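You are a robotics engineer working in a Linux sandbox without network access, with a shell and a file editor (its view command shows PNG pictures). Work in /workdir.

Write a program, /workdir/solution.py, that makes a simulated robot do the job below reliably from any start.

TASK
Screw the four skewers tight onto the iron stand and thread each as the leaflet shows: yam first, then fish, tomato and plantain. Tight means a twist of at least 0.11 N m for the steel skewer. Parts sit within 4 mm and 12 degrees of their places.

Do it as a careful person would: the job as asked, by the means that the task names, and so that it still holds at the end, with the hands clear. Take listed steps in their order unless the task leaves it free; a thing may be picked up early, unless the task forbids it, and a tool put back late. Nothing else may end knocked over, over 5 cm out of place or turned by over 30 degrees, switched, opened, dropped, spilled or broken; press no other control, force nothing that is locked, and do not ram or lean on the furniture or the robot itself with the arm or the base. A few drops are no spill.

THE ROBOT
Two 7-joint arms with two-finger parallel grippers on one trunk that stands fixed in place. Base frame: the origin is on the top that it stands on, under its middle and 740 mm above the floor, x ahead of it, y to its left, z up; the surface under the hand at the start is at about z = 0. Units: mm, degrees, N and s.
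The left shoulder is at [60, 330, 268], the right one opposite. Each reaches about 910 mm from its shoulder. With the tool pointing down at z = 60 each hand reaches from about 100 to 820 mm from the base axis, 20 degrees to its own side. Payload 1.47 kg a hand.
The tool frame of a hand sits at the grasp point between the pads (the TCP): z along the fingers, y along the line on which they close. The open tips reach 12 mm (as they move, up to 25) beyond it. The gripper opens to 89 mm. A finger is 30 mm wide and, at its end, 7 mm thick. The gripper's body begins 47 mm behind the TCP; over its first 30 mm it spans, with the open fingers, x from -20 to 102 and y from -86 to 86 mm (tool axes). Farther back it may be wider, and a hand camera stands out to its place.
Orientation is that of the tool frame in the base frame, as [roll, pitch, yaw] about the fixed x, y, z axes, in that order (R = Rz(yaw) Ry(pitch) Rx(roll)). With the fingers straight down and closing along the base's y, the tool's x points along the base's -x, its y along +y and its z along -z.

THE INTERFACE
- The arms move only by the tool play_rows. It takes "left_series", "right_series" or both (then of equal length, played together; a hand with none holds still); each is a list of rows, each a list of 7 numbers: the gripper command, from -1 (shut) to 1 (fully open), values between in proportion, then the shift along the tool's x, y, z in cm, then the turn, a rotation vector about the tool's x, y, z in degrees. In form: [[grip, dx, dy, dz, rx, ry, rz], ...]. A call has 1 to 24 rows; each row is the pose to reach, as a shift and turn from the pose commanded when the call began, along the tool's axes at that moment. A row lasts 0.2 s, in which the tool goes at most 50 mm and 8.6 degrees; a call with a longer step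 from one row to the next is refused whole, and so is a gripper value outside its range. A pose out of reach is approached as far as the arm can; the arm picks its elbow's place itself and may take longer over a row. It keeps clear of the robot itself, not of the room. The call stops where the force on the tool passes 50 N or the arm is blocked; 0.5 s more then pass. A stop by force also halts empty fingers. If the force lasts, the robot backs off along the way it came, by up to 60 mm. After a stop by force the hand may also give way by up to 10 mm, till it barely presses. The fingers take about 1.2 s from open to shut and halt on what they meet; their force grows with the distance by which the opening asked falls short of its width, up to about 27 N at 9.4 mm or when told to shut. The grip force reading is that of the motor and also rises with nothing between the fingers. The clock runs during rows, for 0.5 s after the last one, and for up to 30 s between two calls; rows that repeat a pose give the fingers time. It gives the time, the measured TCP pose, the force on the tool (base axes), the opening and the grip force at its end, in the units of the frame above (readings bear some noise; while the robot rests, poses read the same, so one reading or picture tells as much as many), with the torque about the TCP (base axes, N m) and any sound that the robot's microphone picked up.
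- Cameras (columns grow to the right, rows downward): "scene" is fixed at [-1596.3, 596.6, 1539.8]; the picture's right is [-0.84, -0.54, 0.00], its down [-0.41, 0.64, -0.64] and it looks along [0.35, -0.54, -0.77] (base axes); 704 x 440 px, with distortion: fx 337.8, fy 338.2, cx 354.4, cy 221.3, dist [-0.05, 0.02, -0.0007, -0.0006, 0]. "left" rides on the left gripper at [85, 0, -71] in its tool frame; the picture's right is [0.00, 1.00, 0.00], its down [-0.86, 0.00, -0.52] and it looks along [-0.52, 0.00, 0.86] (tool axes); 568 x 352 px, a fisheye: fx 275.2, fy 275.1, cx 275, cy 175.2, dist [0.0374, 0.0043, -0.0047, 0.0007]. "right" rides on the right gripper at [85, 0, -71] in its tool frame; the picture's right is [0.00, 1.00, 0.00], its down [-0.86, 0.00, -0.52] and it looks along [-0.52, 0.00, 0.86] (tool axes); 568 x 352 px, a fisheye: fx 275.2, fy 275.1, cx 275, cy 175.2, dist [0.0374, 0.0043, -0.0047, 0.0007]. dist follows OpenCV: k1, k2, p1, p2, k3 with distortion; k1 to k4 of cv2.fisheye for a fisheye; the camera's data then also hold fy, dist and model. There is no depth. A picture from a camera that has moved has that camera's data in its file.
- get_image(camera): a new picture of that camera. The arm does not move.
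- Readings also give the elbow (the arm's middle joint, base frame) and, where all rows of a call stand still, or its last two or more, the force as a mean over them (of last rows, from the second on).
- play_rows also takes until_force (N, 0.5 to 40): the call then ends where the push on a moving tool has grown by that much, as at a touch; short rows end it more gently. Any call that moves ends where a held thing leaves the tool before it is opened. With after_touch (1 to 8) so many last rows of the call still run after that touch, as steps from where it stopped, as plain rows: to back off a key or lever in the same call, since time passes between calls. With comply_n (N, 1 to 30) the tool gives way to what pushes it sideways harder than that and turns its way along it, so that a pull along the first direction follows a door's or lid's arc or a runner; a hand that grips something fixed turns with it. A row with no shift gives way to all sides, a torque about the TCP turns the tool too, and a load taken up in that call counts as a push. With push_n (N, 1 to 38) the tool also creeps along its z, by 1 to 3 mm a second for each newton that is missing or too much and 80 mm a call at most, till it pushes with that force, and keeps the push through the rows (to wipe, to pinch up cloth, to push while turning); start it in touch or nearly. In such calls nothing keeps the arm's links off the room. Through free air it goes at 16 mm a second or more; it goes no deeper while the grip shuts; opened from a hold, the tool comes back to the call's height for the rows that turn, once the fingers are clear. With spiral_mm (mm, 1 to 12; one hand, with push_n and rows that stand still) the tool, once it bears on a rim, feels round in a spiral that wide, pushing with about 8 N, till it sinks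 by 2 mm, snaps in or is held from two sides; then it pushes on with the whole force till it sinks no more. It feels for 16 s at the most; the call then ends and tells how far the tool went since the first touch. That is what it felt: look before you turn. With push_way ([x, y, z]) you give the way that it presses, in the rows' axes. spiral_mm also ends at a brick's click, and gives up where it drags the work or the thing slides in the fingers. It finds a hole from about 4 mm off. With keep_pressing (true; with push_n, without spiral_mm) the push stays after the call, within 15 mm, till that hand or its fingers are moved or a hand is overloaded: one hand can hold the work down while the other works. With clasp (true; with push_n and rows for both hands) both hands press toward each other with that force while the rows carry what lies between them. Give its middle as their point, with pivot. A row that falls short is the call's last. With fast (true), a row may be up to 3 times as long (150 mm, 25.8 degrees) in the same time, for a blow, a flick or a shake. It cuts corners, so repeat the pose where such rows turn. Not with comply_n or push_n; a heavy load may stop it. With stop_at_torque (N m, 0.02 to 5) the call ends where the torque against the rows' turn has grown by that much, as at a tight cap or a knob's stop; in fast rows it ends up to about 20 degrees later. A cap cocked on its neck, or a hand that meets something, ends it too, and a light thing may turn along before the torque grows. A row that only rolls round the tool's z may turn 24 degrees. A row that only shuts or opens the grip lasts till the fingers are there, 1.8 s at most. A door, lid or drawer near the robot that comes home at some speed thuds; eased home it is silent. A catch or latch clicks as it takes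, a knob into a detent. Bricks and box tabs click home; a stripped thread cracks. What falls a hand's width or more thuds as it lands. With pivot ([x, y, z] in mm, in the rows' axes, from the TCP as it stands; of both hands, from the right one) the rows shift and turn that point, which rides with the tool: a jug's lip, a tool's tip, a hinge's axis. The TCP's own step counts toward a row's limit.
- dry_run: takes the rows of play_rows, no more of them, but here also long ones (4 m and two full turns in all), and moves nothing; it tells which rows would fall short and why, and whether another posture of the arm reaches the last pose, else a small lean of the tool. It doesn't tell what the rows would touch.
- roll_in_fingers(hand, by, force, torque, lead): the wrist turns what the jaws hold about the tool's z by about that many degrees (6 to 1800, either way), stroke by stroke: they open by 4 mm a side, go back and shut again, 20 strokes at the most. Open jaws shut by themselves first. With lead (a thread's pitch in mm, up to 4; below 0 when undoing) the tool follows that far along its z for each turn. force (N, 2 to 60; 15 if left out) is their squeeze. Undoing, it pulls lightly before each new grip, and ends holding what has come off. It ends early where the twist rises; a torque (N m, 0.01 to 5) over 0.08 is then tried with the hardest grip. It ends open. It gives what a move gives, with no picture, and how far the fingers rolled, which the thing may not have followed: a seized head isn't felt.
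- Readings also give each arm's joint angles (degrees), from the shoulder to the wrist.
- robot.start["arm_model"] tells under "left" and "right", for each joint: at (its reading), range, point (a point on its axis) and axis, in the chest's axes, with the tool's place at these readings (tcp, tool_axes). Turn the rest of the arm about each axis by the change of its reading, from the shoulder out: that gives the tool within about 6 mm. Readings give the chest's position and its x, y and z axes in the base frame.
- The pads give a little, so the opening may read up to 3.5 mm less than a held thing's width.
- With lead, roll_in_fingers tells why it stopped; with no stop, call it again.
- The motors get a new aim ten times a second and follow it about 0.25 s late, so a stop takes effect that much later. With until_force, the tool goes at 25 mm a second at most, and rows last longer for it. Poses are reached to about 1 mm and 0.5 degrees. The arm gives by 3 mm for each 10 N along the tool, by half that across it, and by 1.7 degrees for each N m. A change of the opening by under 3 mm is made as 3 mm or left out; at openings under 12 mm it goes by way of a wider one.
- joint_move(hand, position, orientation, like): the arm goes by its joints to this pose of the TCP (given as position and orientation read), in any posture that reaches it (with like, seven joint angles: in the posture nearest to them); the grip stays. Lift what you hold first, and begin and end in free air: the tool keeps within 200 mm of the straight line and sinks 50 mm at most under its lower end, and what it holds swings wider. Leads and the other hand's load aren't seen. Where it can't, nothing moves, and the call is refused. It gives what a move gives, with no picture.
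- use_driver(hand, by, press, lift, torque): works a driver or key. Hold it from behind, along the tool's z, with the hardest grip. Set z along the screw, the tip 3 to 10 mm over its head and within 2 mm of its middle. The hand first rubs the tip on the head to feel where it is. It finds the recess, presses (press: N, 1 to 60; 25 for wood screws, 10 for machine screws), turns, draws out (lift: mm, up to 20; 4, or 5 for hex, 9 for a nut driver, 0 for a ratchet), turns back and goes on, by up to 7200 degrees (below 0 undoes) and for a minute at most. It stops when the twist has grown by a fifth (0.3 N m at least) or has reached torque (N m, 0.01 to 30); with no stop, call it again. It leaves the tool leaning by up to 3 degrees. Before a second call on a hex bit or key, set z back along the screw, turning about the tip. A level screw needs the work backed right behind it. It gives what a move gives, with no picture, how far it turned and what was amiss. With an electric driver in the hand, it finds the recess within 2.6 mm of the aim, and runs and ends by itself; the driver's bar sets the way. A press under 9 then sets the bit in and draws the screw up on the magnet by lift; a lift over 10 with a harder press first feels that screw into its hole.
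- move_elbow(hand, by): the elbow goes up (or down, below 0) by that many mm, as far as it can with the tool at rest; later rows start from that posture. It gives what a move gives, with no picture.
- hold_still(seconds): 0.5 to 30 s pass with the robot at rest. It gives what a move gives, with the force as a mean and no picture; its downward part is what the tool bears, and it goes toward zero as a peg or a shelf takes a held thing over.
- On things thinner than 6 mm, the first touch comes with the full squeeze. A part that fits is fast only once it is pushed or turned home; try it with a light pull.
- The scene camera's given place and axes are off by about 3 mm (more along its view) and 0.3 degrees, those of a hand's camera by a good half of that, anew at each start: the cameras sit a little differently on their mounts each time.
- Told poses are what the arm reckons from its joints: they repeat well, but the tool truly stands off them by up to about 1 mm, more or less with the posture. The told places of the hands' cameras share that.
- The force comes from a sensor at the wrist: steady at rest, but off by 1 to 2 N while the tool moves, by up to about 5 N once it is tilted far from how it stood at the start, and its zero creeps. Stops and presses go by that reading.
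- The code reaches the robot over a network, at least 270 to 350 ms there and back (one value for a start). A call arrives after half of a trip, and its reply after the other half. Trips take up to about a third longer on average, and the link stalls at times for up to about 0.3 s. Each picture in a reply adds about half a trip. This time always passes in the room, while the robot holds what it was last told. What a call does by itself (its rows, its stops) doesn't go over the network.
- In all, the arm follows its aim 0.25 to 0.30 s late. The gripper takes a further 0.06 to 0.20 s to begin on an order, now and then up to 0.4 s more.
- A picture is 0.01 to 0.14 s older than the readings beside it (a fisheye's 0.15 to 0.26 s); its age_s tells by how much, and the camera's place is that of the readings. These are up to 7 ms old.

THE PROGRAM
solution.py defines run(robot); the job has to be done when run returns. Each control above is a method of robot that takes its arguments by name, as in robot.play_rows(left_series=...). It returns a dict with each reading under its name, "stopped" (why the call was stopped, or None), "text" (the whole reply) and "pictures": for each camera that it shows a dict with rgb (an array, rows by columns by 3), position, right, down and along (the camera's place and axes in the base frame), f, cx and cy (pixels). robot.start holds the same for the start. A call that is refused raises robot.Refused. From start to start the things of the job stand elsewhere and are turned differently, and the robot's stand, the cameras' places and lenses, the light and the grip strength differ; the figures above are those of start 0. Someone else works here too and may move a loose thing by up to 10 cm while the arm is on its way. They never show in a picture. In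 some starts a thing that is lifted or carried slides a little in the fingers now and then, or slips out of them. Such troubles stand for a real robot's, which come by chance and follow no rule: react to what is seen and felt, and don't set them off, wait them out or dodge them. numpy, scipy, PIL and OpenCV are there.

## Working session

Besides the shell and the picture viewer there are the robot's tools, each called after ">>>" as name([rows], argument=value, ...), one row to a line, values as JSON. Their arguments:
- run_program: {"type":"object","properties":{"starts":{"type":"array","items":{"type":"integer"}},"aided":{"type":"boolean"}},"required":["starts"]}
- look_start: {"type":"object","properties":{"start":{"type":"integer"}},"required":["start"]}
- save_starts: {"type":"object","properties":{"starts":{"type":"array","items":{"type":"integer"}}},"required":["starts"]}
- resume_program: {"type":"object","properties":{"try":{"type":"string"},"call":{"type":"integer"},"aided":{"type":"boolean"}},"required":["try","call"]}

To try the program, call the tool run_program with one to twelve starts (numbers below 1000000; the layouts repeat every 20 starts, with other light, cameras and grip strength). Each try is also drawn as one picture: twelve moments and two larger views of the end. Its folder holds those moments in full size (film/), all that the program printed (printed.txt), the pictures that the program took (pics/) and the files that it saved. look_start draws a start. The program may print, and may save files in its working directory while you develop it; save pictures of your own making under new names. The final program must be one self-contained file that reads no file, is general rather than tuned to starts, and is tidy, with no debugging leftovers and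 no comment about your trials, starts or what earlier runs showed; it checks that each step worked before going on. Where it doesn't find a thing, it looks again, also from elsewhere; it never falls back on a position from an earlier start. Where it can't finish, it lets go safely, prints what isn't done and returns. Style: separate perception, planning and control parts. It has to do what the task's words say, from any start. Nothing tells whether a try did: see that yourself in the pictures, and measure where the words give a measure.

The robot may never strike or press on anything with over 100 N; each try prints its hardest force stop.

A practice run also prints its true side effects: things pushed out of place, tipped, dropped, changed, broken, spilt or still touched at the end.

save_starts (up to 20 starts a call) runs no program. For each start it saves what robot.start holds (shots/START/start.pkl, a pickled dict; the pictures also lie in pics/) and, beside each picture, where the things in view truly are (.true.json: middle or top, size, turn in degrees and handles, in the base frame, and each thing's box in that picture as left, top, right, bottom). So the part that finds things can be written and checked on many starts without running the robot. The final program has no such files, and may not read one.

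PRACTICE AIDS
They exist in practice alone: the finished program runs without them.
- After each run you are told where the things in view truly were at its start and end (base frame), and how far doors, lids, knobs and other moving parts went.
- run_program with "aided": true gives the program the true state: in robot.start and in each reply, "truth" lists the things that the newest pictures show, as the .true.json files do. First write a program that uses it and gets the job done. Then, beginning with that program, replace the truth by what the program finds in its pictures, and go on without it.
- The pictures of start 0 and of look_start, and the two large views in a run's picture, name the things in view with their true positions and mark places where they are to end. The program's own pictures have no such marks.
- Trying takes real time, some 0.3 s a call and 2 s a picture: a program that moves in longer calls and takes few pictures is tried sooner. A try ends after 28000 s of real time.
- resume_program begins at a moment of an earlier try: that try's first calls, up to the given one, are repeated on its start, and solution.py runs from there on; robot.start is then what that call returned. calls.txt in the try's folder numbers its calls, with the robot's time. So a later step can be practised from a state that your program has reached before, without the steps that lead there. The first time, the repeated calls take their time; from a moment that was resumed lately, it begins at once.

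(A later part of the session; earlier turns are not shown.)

```bash
cd /workdir; cat src/p0_head.py src/p1_view.py src/p2_stand.py
```

```text
"""Screws four skewers onto the iron stand and threads yam, fish, tomato and plantain on each.

Units are mm, degrees, N and N m; places are in the robot's base frame unless said otherwise.
"""
from contextlib import suppress
from dataclasses import dataclass, field, replace
from functools import lru_cache

import cv2
import numpy as np
from scipy import ndimage, optimize
from scipy.spatial.transform import Rotation

# ======================================================================================
# The things of the job
# ======================================================================================

TRAY_FLOOR, TRAY_MARGIN = 4.0, 30.0

RIM_RADIUS, RIM_HEIGHT = 92.0, 18.0
STUD_CIRCLE, STUD_TOP, BOSS_TOP = 55.0, 26.0, 16.0
IRON_COLOUR = np.array([0.0, -0.07, -0.16])  # The logs of red, green and blue over red, in an average camera.

SKEWER_LENGTH, ROD_RADIUS = 124.0, 2.5
FOOT_RADIUS, FOOT_HEIGHT = 11.0, 16.0
HOLE_RADIUS = 3.75
MOUNTED_TIP = BOSS_TOP + SKEWER_LENGTH


@dataclass(frozen=True)
class Food:
    name: str
    width: float
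    height: float
    square: bool
    gentle_opening: float
    wider_by: float = 0.0


YAM = Food("yam", 31.0, 22.0, True, 28.2)
FISH = Food("fish", 29.0, 21.0, True, 26.7, wider_by=3.2)
TOMATO = Food("tomato", 29.0, 26.0, False, 26.3)
PLANTAIN = Food("plantain", 33.0, 20.0, False, 30.0)
LAYERS = (YAM, FISH, TOMATO, PLANTAIN)

# ======================================================================================
# Geometry
# ======================================================================================

UP = np.array([0.0, 0.0, 1.0])
NUDGES = np.array([(0, 0), (1, 0), (-1, 0), (0, 1), (0, -1), (1, 1), (-1, -1), (1, -1), (-1, 1),
                   (2, 0), (-2, 0), (0, 2), (0, -2)], float)


def turn(axis, degrees):
    return Rotation.from_euler(axis, degrees, degrees=True).as_matrix()


def hand_axes(yaw, lean=0.0):
    """Tool axes with the fingers down. A positive lean lifts the camera's side of the hand."""
    return turn("z", yaw) @ turn("y", lean) @ np.diag([-1.0, 1.0, -1.0])


def at(xy, z):
    return np.array([xy[0], xy[1], z], float)


def heading(degrees):
    radians = np.radians(degrees)
    return np.stack([np.cos(radians), np.sin(radians)], -1)


def bearing(vector):
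    return float(np.degrees(np.arctan2(vector[1], vector[0])))


def wrap(degrees, period=360.0):
    return (degrees + period / 2) % period - period / 2


def apart(a, b):
    return float(np.hypot(a[0] - b[0], a[1] - b[1]))


def lifted(xy, z):
    """Points of any shape (..., 2) put at the height z."""
    xy = np.asarray(xy, float)
    return np.concatenate([xy, np.broadcast_to(z, xy.shape[:-1])[..., None]], -1)


def hand_boxes(gap):
    """The hand as boxes (low corner, high corner) in its tool frame; the first four are the fingers."""
    inner, outer, knuckle = gap / 2, gap / 2 + 12, 57 + gap / 3
    boxes = [((-15, inner, -22), (15, outer, 25)), ((-15, -outer, -22), (15, -inner, 25)),
             ((-19, inner, -60), (19, knuckle, -22)), ((-19, -knuckle, -60), (19, -inner, -22)),
             ((-20, -52, -130), (33, 52, -47)), ((-55, -30, -118), (-20, 30, -82)),
             ((33, -25, -98), (112, 25, -62))]
    return np.array(boxes, float)


# ======================================================================================
# Perception
# ======================================================================================


def camera_axes(picture):
    return Rotation.from_matrix(np.array([picture[key] for key in ("right", "down", "along")], float)).as_matrix()


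@dataclass
class Mount:
    """A camera on its hand: told place and axes in the tool frame, their error (shift, turn), its colour cast."""
    place: np.ndarray
    axes: np.ndarray
    error: np.ndarray = field(default_factory=lambda: np.zeros(6))
    cast: np.ndarray = field(default_factory=lambda: np.zeros(3, np.float32))


def glare(logs):
    """How near log values are to burning out (0 to 1)."""
    return (np.exp(logs) / 261) ** 4


class View:
    """One picture of a hand's fisheye camera, tied to the pose and the opening of the hand at rest."""

    def __init__(self, picture, tcp, gap, mount):
        rgb = np.asarray(picture["rgb"], np.float32)
        self.grey = rgb.mean(2)
        self.raw = np.log(cv2.GaussianBlur(rgb, (0, 0), 0.7) + 6)
        self.red = np.ascontiguousarray(self.raw[..., 0])
        self.focal = np.array([picture["f"], picture["fy"]], float)
        self.middle = np.array([picture["cx"], picture["cy"]], float)
        self.lens = np.array(picture["dist"], float)
        self.tcp, self.mount = np.array(tcp, float), mount
        self.tool_axes = camera_axes(picture).T @ mount.axes
        self.correct(mount.error)
        self.balance(mount.cast)
        self.clear = self._clear_of_hand(gap)

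    def balance(self, cast):
        self.logs = self.raw - cast * (1 - 0.3 * glare(self.red))[..., None]

    def correct(self, error):
        self.place = self.from_tool(self.mount.place + error[:3])
        self.axes = Rotation.from_rotvec(error[3:], degrees=True).as_matrix() @ self.mount.axes @ self.tool_axes.T

    def _bend(self, angle):
        return angle * (1 + angle ** 2 * np.polyval(self.lens[::-1], angle ** 2))

    def pixels(self, points):
        local = (points - self.place) @ self.axes.T
        radius = np.hypot(local[..., 0], local[..., 1]) + 1e-9
        scale = self._bend(np.minimum(np.arctan2(radius, local[..., 2]), 1.5)) / radius
        return local[..., :2] * scale[..., None] * self.focal + self.middle

    def rays(self, pixels):
        flat = (pixels - self.middle) / self.focal
        bent = np.hypot(flat[..., 0], flat[..., 1]) + 1e-9
        angle = bent
        for _ in range(8):
            angle = angle - (self._bend(angle) - bent) / 1.05
        return np.concatenate([flat * (np.sin(angle) / bent)[..., None], np.cos(angle)[..., None]], -1) @ self.axes

    def on_level(self, pixels, z):
        """Where the rays of these pixels cross the height z."""
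        rays = self.rays(pixels)
        return self.place[:2] + rays[..., :2] * ((z - self.place[2]) / rays[..., 2])[..., None]

    def from_tool(self, points):
        return self.tcp + points @ self.tool_axes.T

    def to_tool(self, points):
        return (points - self.tcp) @ self.tool_axes

    def _clear_of_hand(self, gap):
        clear = np.ones(self.grey.shape, np.uint8)
        for low, high in hand_boxes(gap)[:5]:
            grid = np.stack(np.meshgrid(*np.linspace(low, high, 5).T), -1).reshape(-1, 3)
            outline = cv2.convexHull(self.pixels(self.from_tool(grid)).astype(np.int32))
            cv2.fillConvexPoly(clear, outline, 0)
        rows, columns = np.indices(clear.shape)
        clear[np.hypot(columns - self.middle[0], rows - self.middle[1]) > 1.05 * self.focal[0]] = 0
        return cv2.erode(clear, np.ones((5, 5), np.uint8), borderValue=0).astype(np.float32)

    def sample(self, points, image):
        """The picture's values at these points, and whether each is in sight."""
        pixels = self.pixels(points).astype(np.float32)
        shape = pixels.shape[:-1]
        pixels = pixels.reshape(-1, shape[-1], 2)
        values = cv2.remap(image, pixels, None, cv2.INTER_LINEAR, borderMode=cv2.BORDER_REPLICATE)
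        seen = cv2.remap(self.clear, pixels, None, cv2.INTER_NEAREST) > 0.5
        return values.reshape(shape + image.shape[2:]), seen.reshape(shape)

    def level_map(self, centre, reach, z, step, image):
        """The picture laid flat on the height z round a centre: places, values, in sight."""
        offsets = np.arange(-round(reach / step), round(reach / step) + 1) * step
        places = np.stack(np.meshgrid(centre[0] + offsets, centre[1] + offsets, indexing="ij"), -1)
        return (places, *self.sample(lifted(places, z), image))


def peak_offset(values, index):
    """The sub-sample shift of a peak, from the parabola through it and its neighbours."""
    if not 0 < index < len(values) - 1:
        return 0.0
    before, top, after = values[index - 1:index + 2]
    return float(np.clip(0.5 * (after - before) / max(2 * top - before - after, 1e-9), -0.5, 0.5))


def ring_votes(view, image, near, reach, z, radii, soft, step):
    """For each place on a level, how much of a ring round it is lighter at the first radius than at the second."""
    places, values, seen = view.level_map(near, reach + max(radii), z, step, image)
    directions = heading(np.arange(0, 360, 15 if max(radii) < 30 else 6))
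    votes = np.zeros(seen.shape)
    for direction in directions:
        first, second = (tuple(-np.round(direction * radius / step).astype(int)) for radius in radii)
        contrast = np.roll(values, first, (0, 1)) - np.roll(values, second, (0, 1))
        votes += np.clip(contrast / soft, -1, 1) * (np.roll(seen, first, (0, 1)) & np.roll(seen, second, (0, 1)))
    votes[np.abs(places - near[:2]).max(-1) > reach] = -len(directions)
    return places, votes / len(directions)


def peaks(places, votes, least, window):
    """The places of the local maxima of at least this many votes, the best first."""
    votes = ndimage.gaussian_filter(votes, 0.6)
    top = (votes >= least) & (votes == ndimage.maximum_filter(votes, window))
    return places[top][np.argsort(-votes[top])]


def edge_step(view, image, outlines, normals, z, width=1.2):
    """Values just inside outlines (..., n, 2) less those just outside; zero where out of sight."""
    inner, inner_seen = view.sample(lifted(outlines - width * normals, z), image)
    outer, outer_seen = view.sample(lifted(outlines + width * normals, z), image)
    seen = inner_seen & outer_seen
    return (inner - outer) * (seen if image.ndim == 2 else seen[..., None])


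def climb(score, start, steps):
    """The best place, and its score, of a function that takes many places (n, d) at once; by ever finer grids."""
    best, steps = np.array(start, float), np.array(steps, float)
    grid = np.stack(np.meshgrid(*[np.arange(-3, 4)] * len(best)), -1).reshape(-1, len(best))
    for scale in (1.0, 0.33, 0.11):
        trials = best + grid * steps * scale
        scores = score(trials)
        best = trials[np.argmax(scores)]
    return best, float(scores.max())


def fit_disc(view, image, near, z, radius, soft):
    """The centre of a disc that is lighter than its surround, and how much of its outline shows (0 to 1)."""
    normals = heading(np.arange(0, 360, 7.5))

    def score(centres):
        return np.tanh(edge_step(view, image, centres[:, None] + radius * normals, normals, z) / soft).mean(1)

    return climb(score, near[:2], [0.9, 0.9])


# ---- the stand -----------------------------------------------------------------------


@dataclass
class Stand:
    centre: np.ndarray
    yaw: float

    def stud(self, index):
        return self.centre + STUD_CIRCLE * heading(self.yaw + 45 + 90 * index)


def rim_pixels(view, centre):
    """Pixels of the rim's upper outer edge, wherever it borders on the lighter top."""
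    directions = heading(np.arange(0, 360, 3.0))
    radii = RIM_RADIUS + np.arange(-9, 9.01, 0.25)
    grey, seen = view.sample(lifted(centre + directions[:, None] * radii[:, None], RIM_HEIGHT), view.grey)
    slope = ndimage.gaussian_filter1d(grey, 3, axis=1, order=1, mode="nearest")
    wall_hidden = directions @ (view.place[:2] - centre) < RIM_RADIUS
    edge = []
    for direction, profile, rise, usable in zip(directions, grey, slope, seen.all(1) & wall_hidden):
        index = 12 + int(np.argmax(rise[12:-12]))
        if usable and profile[index + 10:].mean() > 1.6 * profile[:index - 9].mean() + 6:
            edge.append(centre + direction * (radii[index] + 0.25 * peak_offset(rise, index)))
    return view.pixels(lifted(np.reshape(edge, (-1, 2)), RIM_HEIGHT))


def rim_misfit(view, pixels, centre):
    return np.linalg.norm(view.on_level(pixels, RIM_HEIGHT) - centre, axis=1) - RIM_RADIUS


def locate_stand(view, near, reach=12.0):
    """The centre of the stand from its rim, or None where too little of the rim shows."""
    places, votes = ring_votes(view, view.red, near, reach, RIM_HEIGHT, (RIM_RADIUS + 6, RIM_RADIUS - 6), 0.6, 3.0)
    if votes.max() < 0.35:
        return None
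    centre = places[np.unravel_index(np.argmax(votes), votes.shape)]
    for _ in range(2):
        pixels = rim_pixels(view, centre)
        if len(pixels) < 30:
            return None
        fit = optimize.least_squares(lambda x: rim_misfit(view, pixels, x[:2]) - x[2], [*centre, 0.0],
                                     loss="cauchy", f_scale=0.4)
        centre = fit.x[:2]
    return centre if np.sum(np.abs(fit.fun) < 1.0) >= 30 and abs(fit.x[2]) < 3.5 else None


def fit_camera_mount(views, near):
    """The camera's error on its mount and the stand's centre, from views of the rim with the hand turned."""
    rims = []
    for view in views:
        centre = locate_stand(view, near, 20.0)
        if centre is not None:
            rims.append((view, rim_pixels(view, centre)))
    if len(rims) < max(3, len(views) - 1):
        return None
    usual_error = np.array([2.5, 2.5, 2.5, 0.2, 0.2, 0.2])

    def misfit(x):
        for view, _ in rims:
            view.correct(x[2:])
        rim = np.concatenate([rim_misfit(view, pixels, x[:2]) for view, pixels in rims])
        return np.concatenate([rim, 2.0 * x[2:] / usual_error])

    fit = optimize.least_squares(misfit, [*near, *np.zeros(6)], loss="soft_l1", f_scale=1.0)
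    if np.median(np.abs(misfit(fit.x))) > 0.6:
        return None
    return fit.x[2:], fit.x[:2]


def ring_colours(view, centre, radii, z):
    """Log colours (n, 3) on rings round a centre."""
    rings = centre + np.array(radii)[:, None, None] * heading(np.arange(0, 360, 10))
    return view.sample(lifted(rings, z), view.logs)[0].reshape(-1, 3)


def colour_cast(views, centre):
    """What to take off a camera's log colours so that the dish shows the colour of iron."""
    rings = lifted(centre + np.arange(5.0, 36.0, 10.0)[:, None, None] * heading(np.arange(0, 360, 5)), 6.0)
    dish = np.mean([view.sample(rings, view.raw)[0] for view in views], (0, 1, 2))
    return np.float32(0.85 * (dish - dish[0] - IRON_COLOUR))


def stud_shine(view, studs):
    """How strongly a bare steel stud shows on the dark dish at each of these places (n, 2)."""
    rings = studs[:, None] + np.concatenate([radius * heading(np.arange(0, 360, 45)) for radius in (1.0, 2.5, 8.0)])
    shine = 0.0
    for z in np.linspace(BOSS_TOP + 3, STUD_TOP, 4):
        light, seen = view.sample(lifted(rings, z), view.red)
        shine += seen.all(1) * np.clip(light[:, :16] - np.median(light[:, 16:], 1)[:, None], 0, 0.8).mean(1)
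    return shine / 2


def rod_edges(view, places, lowest, tip):
    """How strongly both edges of an upright rod show at each of these places (n, 2), from a height to its tip."""
    away = places - view.place[:2]
    across = (away / np.linalg.norm(away, axis=1)[:, None])[:, None, ::-1] * [1, -1]
    heights = np.linspace(lowest + 3, tip - 8, 16)
    edges = []
    for side in (across, -across):
        outline = np.repeat(places[:, None] + ROD_RADIUS * side, len(heights), 1)
        edges.append(np.tanh(np.linalg.norm(edge_step(view, view.logs, outline, side, heights), axis=-1) / 0.5))
    return np.minimum(*edges).mean(1)


def bears_skewer(views, stand, index):
    """Whether a skewer's bright foot shows on a stud, though the stand may have turned a little."""
    def brightness(view, stud):
        foot = ring_colours(view, stud, [6.0, 8.0], BOSS_TOP + FOOT_HEIGHT + 1.5)
        return np.median(foot[:, 0]) - np.median(ring_colours(view, stud, [22.0, 25.0], 6.0)[:, 0])

    studs = [replace(stand, yaw=stand.yaw + turned).stud(index) for turned in (-5.0, 0.0, 5.0)]
    return max(np.mean([brightness(view, stud) for view in views]) for stud in studs) > 0.4


def stand_yaw(views, centre, near, reach, stack_tops):
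    """The stand's turn, and the evidence for it, from its bare studs (stack top None) and its skewers."""
    yaws = near + np.arange(-reach, reach + 0.01, 0.25)
    evidence = np.zeros(len(yaws))
    for view in views:
        for index, top in enumerate(stack_tops):
            studs = centre + STUD_CIRCLE * heading(yaws + 45 + 90 * index)
            side_on = np.clip(np.linalg.norm(studs - view.place[:2], axis=1) / 60, 0, 1)
            evidence += stud_shine(view, studs) if top is None else side_on * rod_edges(view, studs, top, MOUNTED_TIP)
    evidence = ndimage.gaussian_filter1d(evidence, 3, mode="nearest") / len(views)
    return float(yaws[np.argmax(evidence)]), float(evidence.max() - np.median(evidence))
```

```bash
cd /workdir; cat src/p3_parts.py src/p4_plan.py
```

```text
# ---- loose skewers and pieces of food --------------------------------------------------


LEAST_OUTLINE = {YAM: 0.55, FISH: 0.33, TOMATO: 0.75, PLANTAIN: 0.6}
PLAIN_PIECE = 1.25
FALLEN_LEVEL = FOOT_RADIUS + TRAY_FLOOR / 2


@dataclass(eq=False)
class Skewer:
    place: np.ndarray
    quality: float
    floor: float = TRAY_FLOOR


@dataclass(eq=False)
class Fallen:
    """A skewer on its side: the middle of its foot, and the way that its tip points."""
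    place: np.ndarray
    yaw: float
    quality: float


@dataclass(eq=False)
class Piece:
    food: Food
    place: np.ndarray
    yaw: float
    quality: float
    pinkness: float
    floor: float = TRAY_FLOOR


def steel_on_tray(view):
    """Light where steel shows against the teal tray or shade."""
    return 2 * view.red - view.logs[..., 1]


def steel_on_wood(view):
    """Light where steel shows against the wooden top."""
    return view.logs[..., 2] - view.red


def tints(logs):
    """Warmth (red over green) and yellowness (green over blue) of log colours."""
    return logs[..., 0] - logs[..., 1], logs[..., 1] - logs[..., 2]


def find_standing_skewers(view, steel, near, reach):
    """The upright skewers, found by the tops of their feet in an image that shows steel light."""
    z = TRAY_FLOOR + FOOT_HEIGHT
    places, votes = ring_votes(view, steel, near, reach, z, (FOOT_RADIUS - 3, FOOT_RADIUS + 3), 0.35, 1.5)
    found = []
    for guess in peaks(places, votes, 0.55, 13):
        centre, quality = fit_disc(view, steel, guess, z, FOOT_RADIUS, 0.25)
        warmth, yellowness = tints(np.median(ring_colours(view, centre, [6.0, 8.0], z), 0))
        if quality > 0.55 and -0.12 < warmth < 0.25 and yellowness < 0.35:
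            if rod_edges(view, centre + 0.75 * NUDGES, z + 5, TRAY_FLOOR + SKEWER_LENGTH).max() > 0.5:
                found.append(Skewer(centre, quality))
    return found


def fit_fallen(view, steel, near):
    """The skewer on its side that best fits a foot seen near a place."""
    def score(poses):
        feet, along, across = poses[:, None, :2], heading(poses[:, 2:]), heading(poses[:, 2:] + 90)

        def edge(lengths, offsets, outward, runs, soft):
            outline = feet + np.reshape(lengths, (-1, 1)) * along + np.reshape(offsets, (-1, 1)) * across
            step = edge_step(view, steel, outline, outward, FALLEN_LEVEL, 2.0)
            return np.tanh(step.reshape(len(poses), runs, -1).mean(2) / soft)

        # The foot's flanks mirror the ground, so they are sampled twice as far apart as the other edges.
        rod = np.minimum(*(edge(np.linspace(13, 85, 30), s * ROD_RADIUS, s * across, 5, 0.06) for s in (1, -1)))
        sides = np.minimum(*(edge(np.linspace(-6, 6, 7), s * 10.0, 2 * s * across, 1, 0.08) for s in (1, -1)))
        ends = sum(edge(s * FOOT_HEIGHT / 2, [-8, -7, -6, 6, 7, 8], s * along, 1, 0.12) for s in (1, -1))
        foot = 0.5 * sides[:, 0] + 0.25 * ends[:, 0]
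        return 0.3 * (rod.mean(1) + foot) + 0.4 * np.minimum(rod.mean(1), foot)

    poses = np.array([(*near + 2.0 * nudge, yaw) for nudge in NUDGES for yaw in range(0, 360, 2)])
    best, quality = climb(score, poses[np.argmax(score(poses))], [1.2, 1.2, 1.2])
    teal = max(0.0, 0.05 - np.percentile(tints(ring_colours(view, best[:2], [6.5], FALLEN_LEVEL))[0], 25))
    return Fallen(best[:2], best[2], quality - teal)


def find_fallen_skewers(view, near, reach):
    """The skewers that lie on their sides. Steel is warmer than the teal tray and less yellow than wood or food."""
    found = []
    for steel in (np.subtract(*tints(view.logs)), steel_on_wood(view)):
        places, votes = ring_votes(view, steel, near, reach, FALLEN_LEVEL, (5.0, 17.0), 0.08, 1.5)
        found += [fit_fallen(view, steel, guess) for guess in peaks(places, votes, 0.5, 13)
                  if abs(np.median(tints(ring_colours(view, guess, [3.0, 6.0], FALLEN_LEVEL))[0]) - 0.1) < 0.25]
    return [fallen for fallen in found if fallen.quality > 0.45]


def food_round(view, hole, z, pale):
    """The food whose colours lie round a hole (or None), and how pink it is. Pale flesh is taken as told."""
    logs = ring_colours(view, hole, [5.0, 7.0, 9.0, 11.0, 13.0], z)
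    if np.percentile(np.subtract(*tints(logs)) + 0.15 * glare(logs[:, 0]), 90) > 0.44:
        return TOMATO, 0.0
    logs = ring_colours(view, hole, [6.5, 8.0, 9.5, 11.0], z)
    warmths, yellows = tints(logs)
    red, warmth, yellowness = np.median(logs[:, 0]), np.median(warmths), np.median(yellows)
    if np.mean(np.abs(logs[:, 0] - red) < 0.4) < 0.88 or min(warmth + 0.05, yellowness) < -0.08 * glare(red):
        return None, 0.0
    marbling = np.percentile(warmths, 90) - np.percentile(warmths, 10)
    return PLANTAIN if yellowness > 0.48 - 0.13 * glare(red) else pale, float(warmth + 2 * marbling - yellowness)


def side_outline(food, yaws):
    """Points and outward normals (yaws, n, 2) round a piece, in four runs of equal length."""
    angles = np.arange(-41.25, 315, 7.5)
    if not food.square:
        normals = heading(angles + yaws[:, None])
        return food.width / 2 * normals, normals
    sides = np.round(angles / 90) * 90 + yaws[:, None]
    along = wrap(angles, 90) / 45 * 11.0
    return 15.2 * heading(sides) + along[:, None] * heading(sides + 90), heading(sides)


def fit_outline(view, food, centre):
    """The turn of a piece, and how much of its outline shows (0 to 1)."""
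    yaws = np.arange(-45.0, 45.0, 3.0) if food.square else np.zeros(1)
    points, normals = side_outline(food, yaws)
    facing = np.sum(normals * (view.place[:2] - centre - points), -1) / (view.place[2] - TRAY_FLOOR)
    if food is TOMATO:
        z = TRAY_FLOOR + food.height / 2 - 5.5 * np.tanh(facing)
    else:
        z = TRAY_FLOOR + np.where(facing > 0, 3.0, food.height - 3)
    steps = np.stack([edge_step(view, view.logs, centre + points + slack * normals, normals, z, 1.5)
                      for slack in (-1.5, -0.5, 0.5, 1.5)])
    if food is FISH:
        warmth, yellowness = tints(steps)
        strength = np.tanh((warmth - yellowness) / 0.15)
    else:
        strength = np.tanh(np.linalg.norm(steps, axis=-1) / 0.45)
    scores = strength.reshape(4, len(yaws), 4, -1).mean(3).max(0).mean(1)
    scores = ndimage.gaussian_filter1d(scores, 2.0, mode="wrap")
    return float(yaws[np.argmax(scores)]), float(scores.max())


def fit_hole(view, near, top, radius=HOLE_RADIUS):
    return fit_disc(view, -view.red, near, top - 1.0, radius, 0.25)


def find_pieces(view, near, reach, pale):
    """The pieces of food that lie with their holes upright."""
    z = TRAY_FLOOR + 22.0
    places, votes = ring_votes(view, view.red, near, reach, z, (7.0, 1.0), 0.4, 1.25)
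    found = []
    for guess in peaks(places, votes, 0.7, 13):
        food, pinkness = food_round(view, guess, z, pale)
        if food is None:
            continue
        top = TRAY_FLOOR + food.height
        # Where the picture burns out, holes look smaller and too little of an outline is left to tell the turn.
        burnt = np.median(glare(ring_colours(view, guess, [8.0, 20.0], z)[:, 1])) ** 2
        centre, hole = fit_hole(view, view.on_level(view.pixels(at(guess, z)), top - 1), top, HOLE_RADIUS - burnt)
        if hole < 0.75:
            continue
        yaw, outline = fit_outline(view, food, centre)
        if outline > LEAST_OUTLINE[food] * (1 - 0.85 * burnt):
            found.append(Piece(food, centre, yaw if outline > LEAST_OUTLINE[food] else 0.0, hole + outline, pinkness))
    return found


def beyond(outline, place):
    """How far a place lies outside an outline; without one, nothing lies outside."""
    return 0.0 if outline is None else -cv2.pointPolygonTest(outline, place.tolist(), True)


def on_its_floor(view, thing, tray):
    """Parts are sought at a tray's level; one found beyond the tray's outline lies lower, on the bare top."""
    if beyond(tray, thing.place) < TRAY_MARGIN:
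        return thing
    top = FOOT_HEIGHT if isinstance(thing, Skewer) else thing.food.height
    return replace(thing, place=view.on_level(view.pixels(at(thing.place, TRAY_FLOOR + top)), top), floor=0.0)


def slide_of_held(view, offset, guesses):
    """How far a held piece has slid down from the tool offset of its top's middle; None where no hole shows."""
    fits = []
    for slide in guesses:
        top = view.from_tool(offset + slide * UP)
        centre, quality = fit_hole(view, top, top[2])
        fits.append((quality, view.to_tool(at(centre, top[2] - 1.0))))
    quality, seen = max(fits, key=lambda fit: fit[0])
    camera = view.to_tool(view.place)
    hole = camera + (seen - camera) * (offset[0] - camera[0]) / (seen[0] - camera[0])
    return hole[2] - 1.0 - offset[2] if quality > 0.55 else None


def colour_match(logs, food):
    """Which of these log colours could be this food's."""
    warmth, yellowness = tints(logs)
    slack = 0.2 * glare(logs[:, 0])
    if food is TOMATO:
        return warmth > 0.9 - slack
    if food is PLANTAIN:
        return (yellowness > 0.6 - slack) & (warmth > 0.1 - slack) & (warmth < 0.85)
    if food is FISH:
        return (warmth > 0.03 - slack) & (warmth < 0.7) & (yellowness < warmth + 0.1)
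    return (warmth > -0.05 - slack) & (warmth < 0.3) & (yellowness > warmth + 0.1 - slack) & (yellowness < 0.6)


def shows_on_skewer(view, food, stud, top):
    """The share of a ring round a skewer, at the height of a piece's top, that has the food's colour."""
    radii = {TOMATO: [8.0, 10.0, 12.0], PLANTAIN: [6.0, 8.5, 11.0]}.get(food, [9.0, 11.0, 13.0])
    logs = ring_colours(view, stud, radii, top - 7 if food is TOMATO else top)
    dish = np.percentile(ring_colours(view, stud, [20.0, 24.0], BOSS_TOP)[:, 0], 25)
    return float(np.mean(colour_match(logs, food) & (logs[:, 0] > dish + 0.5)))


def turn_on_skewer(view, food, stud, top):
    """The turn of a square piece on a skewer, from the three edges of its top that border on the dark dish."""
    yaws = np.arange(-45.0, 45.0)
    points, normals = side_outline(food, yaws)
    far = normals @ (view.place[:2] - stud) < 0.5 * apart(view.place, stud)
    steps = np.stack([far * edge_step(view, view.grey, stud + points + slack * normals, normals, top - 3, 1.3)
                      for slack in np.arange(-3, 3.1, 0.5)])
    scores = steps.reshape(len(steps), len(yaws), 4, -1).mean(3).max(0).sum(1)
    return float(yaws[np.argmax(ndimage.gaussian_filter1d(scores, 2.0, mode="wrap"))])


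# ======================================================================================
# Planning
# ======================================================================================

SHOULDERS = {"left": np.array([60.0, 330.0]), "right": np.array([60.0, -330.0])}
USUAL_YAW = {"left": 90.0, "right": -90.0}
OTHER_SIDE = {"left": "right", "right": "left"}

TRAVEL_HEIGHT = 192.0
FINGER_ROOM, BRUSH = 52.0, 3.0
WRIST_BEHIND_TCP, WRIST_RANGE = 247.0, 160.0
PAD_MIDDLE = np.array([0.0, 0.0, 16.0])
PAD_CORNER = np.array([-15.0, 0.0, 25.0])

# The skewers go on from the far side, so that the leaning hand always has a free way to the next foot.
MOUNTING_ORDER = (2, 3, 1, 0)
FOOT_LEAN, FOOT_YAW, FOOT_STROKE = 45.0, 80.0, 28.0
FOOT_OPENING, FOOT_GRIP_HEIGHT = 36.0, 18.5
ROD_OPENING, ROD_GRIP_HEIGHT = 28.0, 91.0

# A fallen skewer is laid on the bare top before the left shoulder, where the hand has room to lean either way.
LAYING_PLACE, LAYING_YAW, STANDING_PLACE = np.array([520.0, 260.0]), 120.0, np.array([470.0, 335.0])
LYING_SLOPE, RAISING_LEAN, RAISING_HOLD = 5.5, 50.0, 48.0

TURNING_LEAN, TURNING_HOLD = -16.0, np.array([-10.0, 0.0, 16.0])


@dataclass
class Pose:
    position: np.ndarray
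    yaw: float
    lean: float = 0.0

    @property
    def axes(self):
        return hand_axes(self.yaw, self.lean)

    def point(self, offset):
        return self.position + self.axes @ offset

    def shifted(self, vector):
        return Pose(self.position + vector, self.yaw, self.lean)

    def at_height(self, z):
        return Pose(at(self.position, z), self.yaw, self.lean)

    def is_like(self, other):
        return apart(self.position, other.position) < 4 and abs(self.yaw - other.yaw) < 40 and self.lean == other.lean

    def towards(self, goal, share):
        return Pose(self.position + share * (goal.position - self.position),
                    self.yaw + share * (goal.yaw - self.yaw), self.lean + share * (goal.lean - self.lean))


@dataclass
class Grip:
    thing: object
    pose: Pose
    opening: float
    merit: float


def pose_putting(offset, point, yaw, lean=0.0):
    """The pose that puts a point of the tool frame on a place."""
    return Pose(point - hand_axes(yaw, lean) @ offset, yaw, lean)


def middle_yaw(side, place):
    """The yaw at which the wrist stands in the middle of its range over a place."""
    return bearing(place[:2] - SHOULDERS[side]) + 2 * USUAL_YAW[side]


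def wrist_yaws(side, place, yaws):
    """Those of the yaws that the wrist can take over a place, counted as its range runs."""
    middle = middle_yaw(side, place)
    return [middle + off for off in wrap(np.asarray(yaws, float) - middle) if abs(off) <= WRIST_RANGE]


def reachable_yaw(side, place, yaw):
    middle = middle_yaw(side, place)
    return float(np.clip(yaw, middle - WRIST_RANGE, middle + WRIST_RANGE))


def wrist_radius(side, pose):
    return apart(pose.point(np.array([0.0, 0.0, -WRIST_BEHIND_TCP])), SHOULDERS[side])


@lru_cache(maxsize=None)
def hand_skin(gap):
    """Points on the outside of the hand, in its tool frame."""
    points = []
    for low, high in hand_boxes(gap):
        lines = [np.linspace(a, b, int((b - a) / 5) + 2) for a, b in zip(low, high)]
        grid = np.stack(np.meshgrid(*lines), -1).reshape(-1, 3)
        points.append(grid[((grid == low) | (grid == high)).any(1)])
    return np.concatenate(points)


def clearance(pose, gap, posts):
    """The least distance between the hand and posts, each an upright cylinder (x, y, radius, top)."""
    skin = pose.position + hand_skin(gap) @ pose.axes.T
    least = 50.0
    for x, y, radius, top in posts:
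        low = skin[skin[:, 2] < top + least]
        if len(low):
            aside, above = np.hypot(low[:, 0] - x, low[:, 1] - y) - radius, low[:, 2] - top
            least = min(least, np.hypot(np.maximum(aside, 0), np.maximum(above, 0)).min())
    return least


def thinned(posts, by):
    return [(x, y, radius - by, top) for x, y, radius, top in posts]


def posts_of(thing):
    if isinstance(thing, Skewer):
        return [(*thing.place, FOOT_RADIUS, thing.floor + FOOT_HEIGHT),
                (*thing.place, ROD_RADIUS, thing.floor + SKEWER_LENGTH)]
    return [(*thing.place, thing.food.width / 2 + 2 * thing.food.square, thing.floor + thing.food.height)]


def posts_of_stand(stand, stack_tops):
    posts = [(*stand.centre, RIM_RADIUS, RIM_HEIGHT)]
    for index, top in enumerate(stack_tops):
        if top is not None:
            posts += [(*stand.stud(index), ROD_RADIUS, MOUNTED_TIP), (*stand.stud(index), 18.0, top)]
    return posts


def piece_grip_pose(piece, yaw, lean):
    """The pads round a piece, with their lowest corner just over its floor."""
    slope = np.radians(abs(lean))
    height = piece.floor + 2 + 9 * np.cos(slope) + 15 * np.sin(slope)
    return pose_putting(PAD_MIDDLE, at(piece.place, height), yaw, lean)


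def piece_grips(side, piece, posts, brush):
    """The ways to take a piece, the fingers brushing its neighbours by so many mm at most.

    The hand leans only for a piece that lies too near its shoulder for an upright hand.
    """
    posts = thinned(posts, brush)
    yaws = piece.yaw + np.arange(0, 360, 90) if piece.food.square else np.arange(0, 360, 15)
    distance = apart(piece.place, SHOULDERS[side])
    grips = []
    for lean in (0.0,) if distance > 235 else (0.0, -12.0, -18.0, -24.0, -30.0):
        for yaw in wrist_yaws(side, piece.place, yaws):
            pose = piece_grip_pose(piece, yaw, lean)
            if wrist_radius(side, pose) < (228 if lean else 205):
                continue
            for slack in (14.0, 9.0):
                room = clearance(pose, piece.food.width + slack, posts)
                if room > 0.5:
                    merit = (min(room, 5) + slack / 2 - abs(lean) / 2 + min(distance, 235) / 20 + distance / 500
                             - abs(yaw - USUAL_YAW[side] * (2 if lean else 1)) / 90)
                    grips.append(Grip(piece, pose, piece.food.width + slack, merit))
                    break
    return grips


def threading_yaw(side, stand, index, grip_yaw):
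    """The yaw that sets a piece square to the stand, and as nearly as may be the way round that it lay."""
    yaws = wrist_yaws(side, stand.stud(index), stand.yaw + np.arange(0, 360, 90))
    return min(yaws, key=lambda yaw: (abs(wrap(yaw - grip_yaw, 180)) > 45, abs(yaw - 0.8 * USUAL_YAW[side])))


def turning_pose(side, stand, index, top, spin=0.0):
    """The pads round a square piece on its skewer. The hand leans off the tip, with its camera over a tray."""
    stud = stand.stud(index)
    middle = middle_yaw(side, stud)
    yaw = middle + wrap(stand.yaw + (-90 if index < 2 else 90) - middle)
    return pose_putting(TURNING_HOLD, at(stud, top - 7), yaw + spin, TURNING_LEAN)


def ease(side, pose):
    """How far a low pose lies within the limits of an arm's reach and of its wrist."""
    radius, wound = wrist_radius(side, pose), abs(pose.yaw - middle_yaw(side, pose.position))
    return min(radius - 205, 700 - radius, 3 * (WRIST_RANGE - 10 - wound))


def rod_grip_pose(side, skewer, posts):
    """The upright hand round a loose skewer's rod, turned so that it has room."""
    def merit(pose):
        return min(clearance(pose, ROD_OPENING, posts), 8.0) - abs(pose.yaw - USUAL_YAW[side]) / 30

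    yaws = wrist_yaws(side, skewer.place, np.arange(0, 360, 15))
    return max((Pose(at(skewer.place, skewer.floor + ROD_GRIP_HEIGHT), yaw) for yaw in yaws), key=merit)


def yaws_along(side, fallen):
    """The yaws that set the pads along a fallen skewer; first the one that keeps the camera off the far side."""
    return sorted(wrist_yaws(side, fallen.place, [fallen.yaw, fallen.yaw + 180]), key=lambda yaw: -heading(yaw)[0])


def fallen_grips(side, fallen, posts):
    """The ways for the upright hand to take a fallen skewer, the best first: by its foot, or along its rod."""
    grips = []
    for along, opening in ((-4.0, 34.0), (-13.0, 30.0), (32.0, 16.0), (52.0, 16.0), (72.0, 16.0)):
        pose = Pose(at(fallen.place + along * heading(fallen.yaw), PAD_CORNER[2] + 2), yaws_along(side, fallen)[0])
        room = clearance(pose, opening, thinned(posts, BRUSH))
        if room > 0.5:
            grips.append(Grip(fallen, pose, opening, min(room, BRUSH + 2) - abs(along) / 40))
    return sorted(grips, key=lambda grip: -grip.merit)


def laying_pose(side, fallen, pose):
    """The pose that lays a fallen skewer, held from this one, at the laying place."""
    yaw = wrist_yaws(side, LAYING_PLACE, [LAYING_YAW + pose.yaw - fallen.yaw])[0]
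    foot = pose.axes.T @ at(fallen.place - pose.position[:2], 0.0)
    return pose_putting(foot, at(LAYING_PLACE, PAD_CORNER[2] + 2), yaw)


def raising_pose(fallen):
    """The hand leans over a lying skewer's tip and holds its rod with the corners of the pads."""
    hold = at(fallen.place + RAISING_HOLD * heading(fallen.yaw), 0.0)
    return pose_putting(PAD_CORNER, hold, LAYING_YAW + wrap(fallen.yaw - LAYING_YAW), RAISING_LEAN)


def foot_grip_pose(stud, yaw, z=FOOT_GRIP_HEIGHT):
    """The leaning hand passes the rod and reaches the skewer's foot with the corners of its pads."""
    return pose_putting(PAD_CORNER, at(stud, z), yaw, FOOT_LEAN)


def foot_grip_yaw(stud, posts):
    """The yaw at which a tightening stroke begins, so that it has room all the way."""
    def merit(yaw):
        room = min(clearance(foot_grip_pose(stud, yaw - turned), FOOT_OPENING, posts) for turned in (0, FOOT_STROKE))
        return min(room, 12.0) - abs(yaw - FOOT_YAW) / 20

    return max(FOOT_YAW + np.arange(-30.0, 51.0, 5.0), key=merit)


def clear_height(start, end, posts, margin):
    """The top of the highest post within a margin of the way between two places."""
    way = np.linspace(start[:2], end[:2], 60)
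    return max([top for x, y, radius, top in posts if np.hypot(*(way - (x, y)).T).min() < radius + margin], default=0.0)
```

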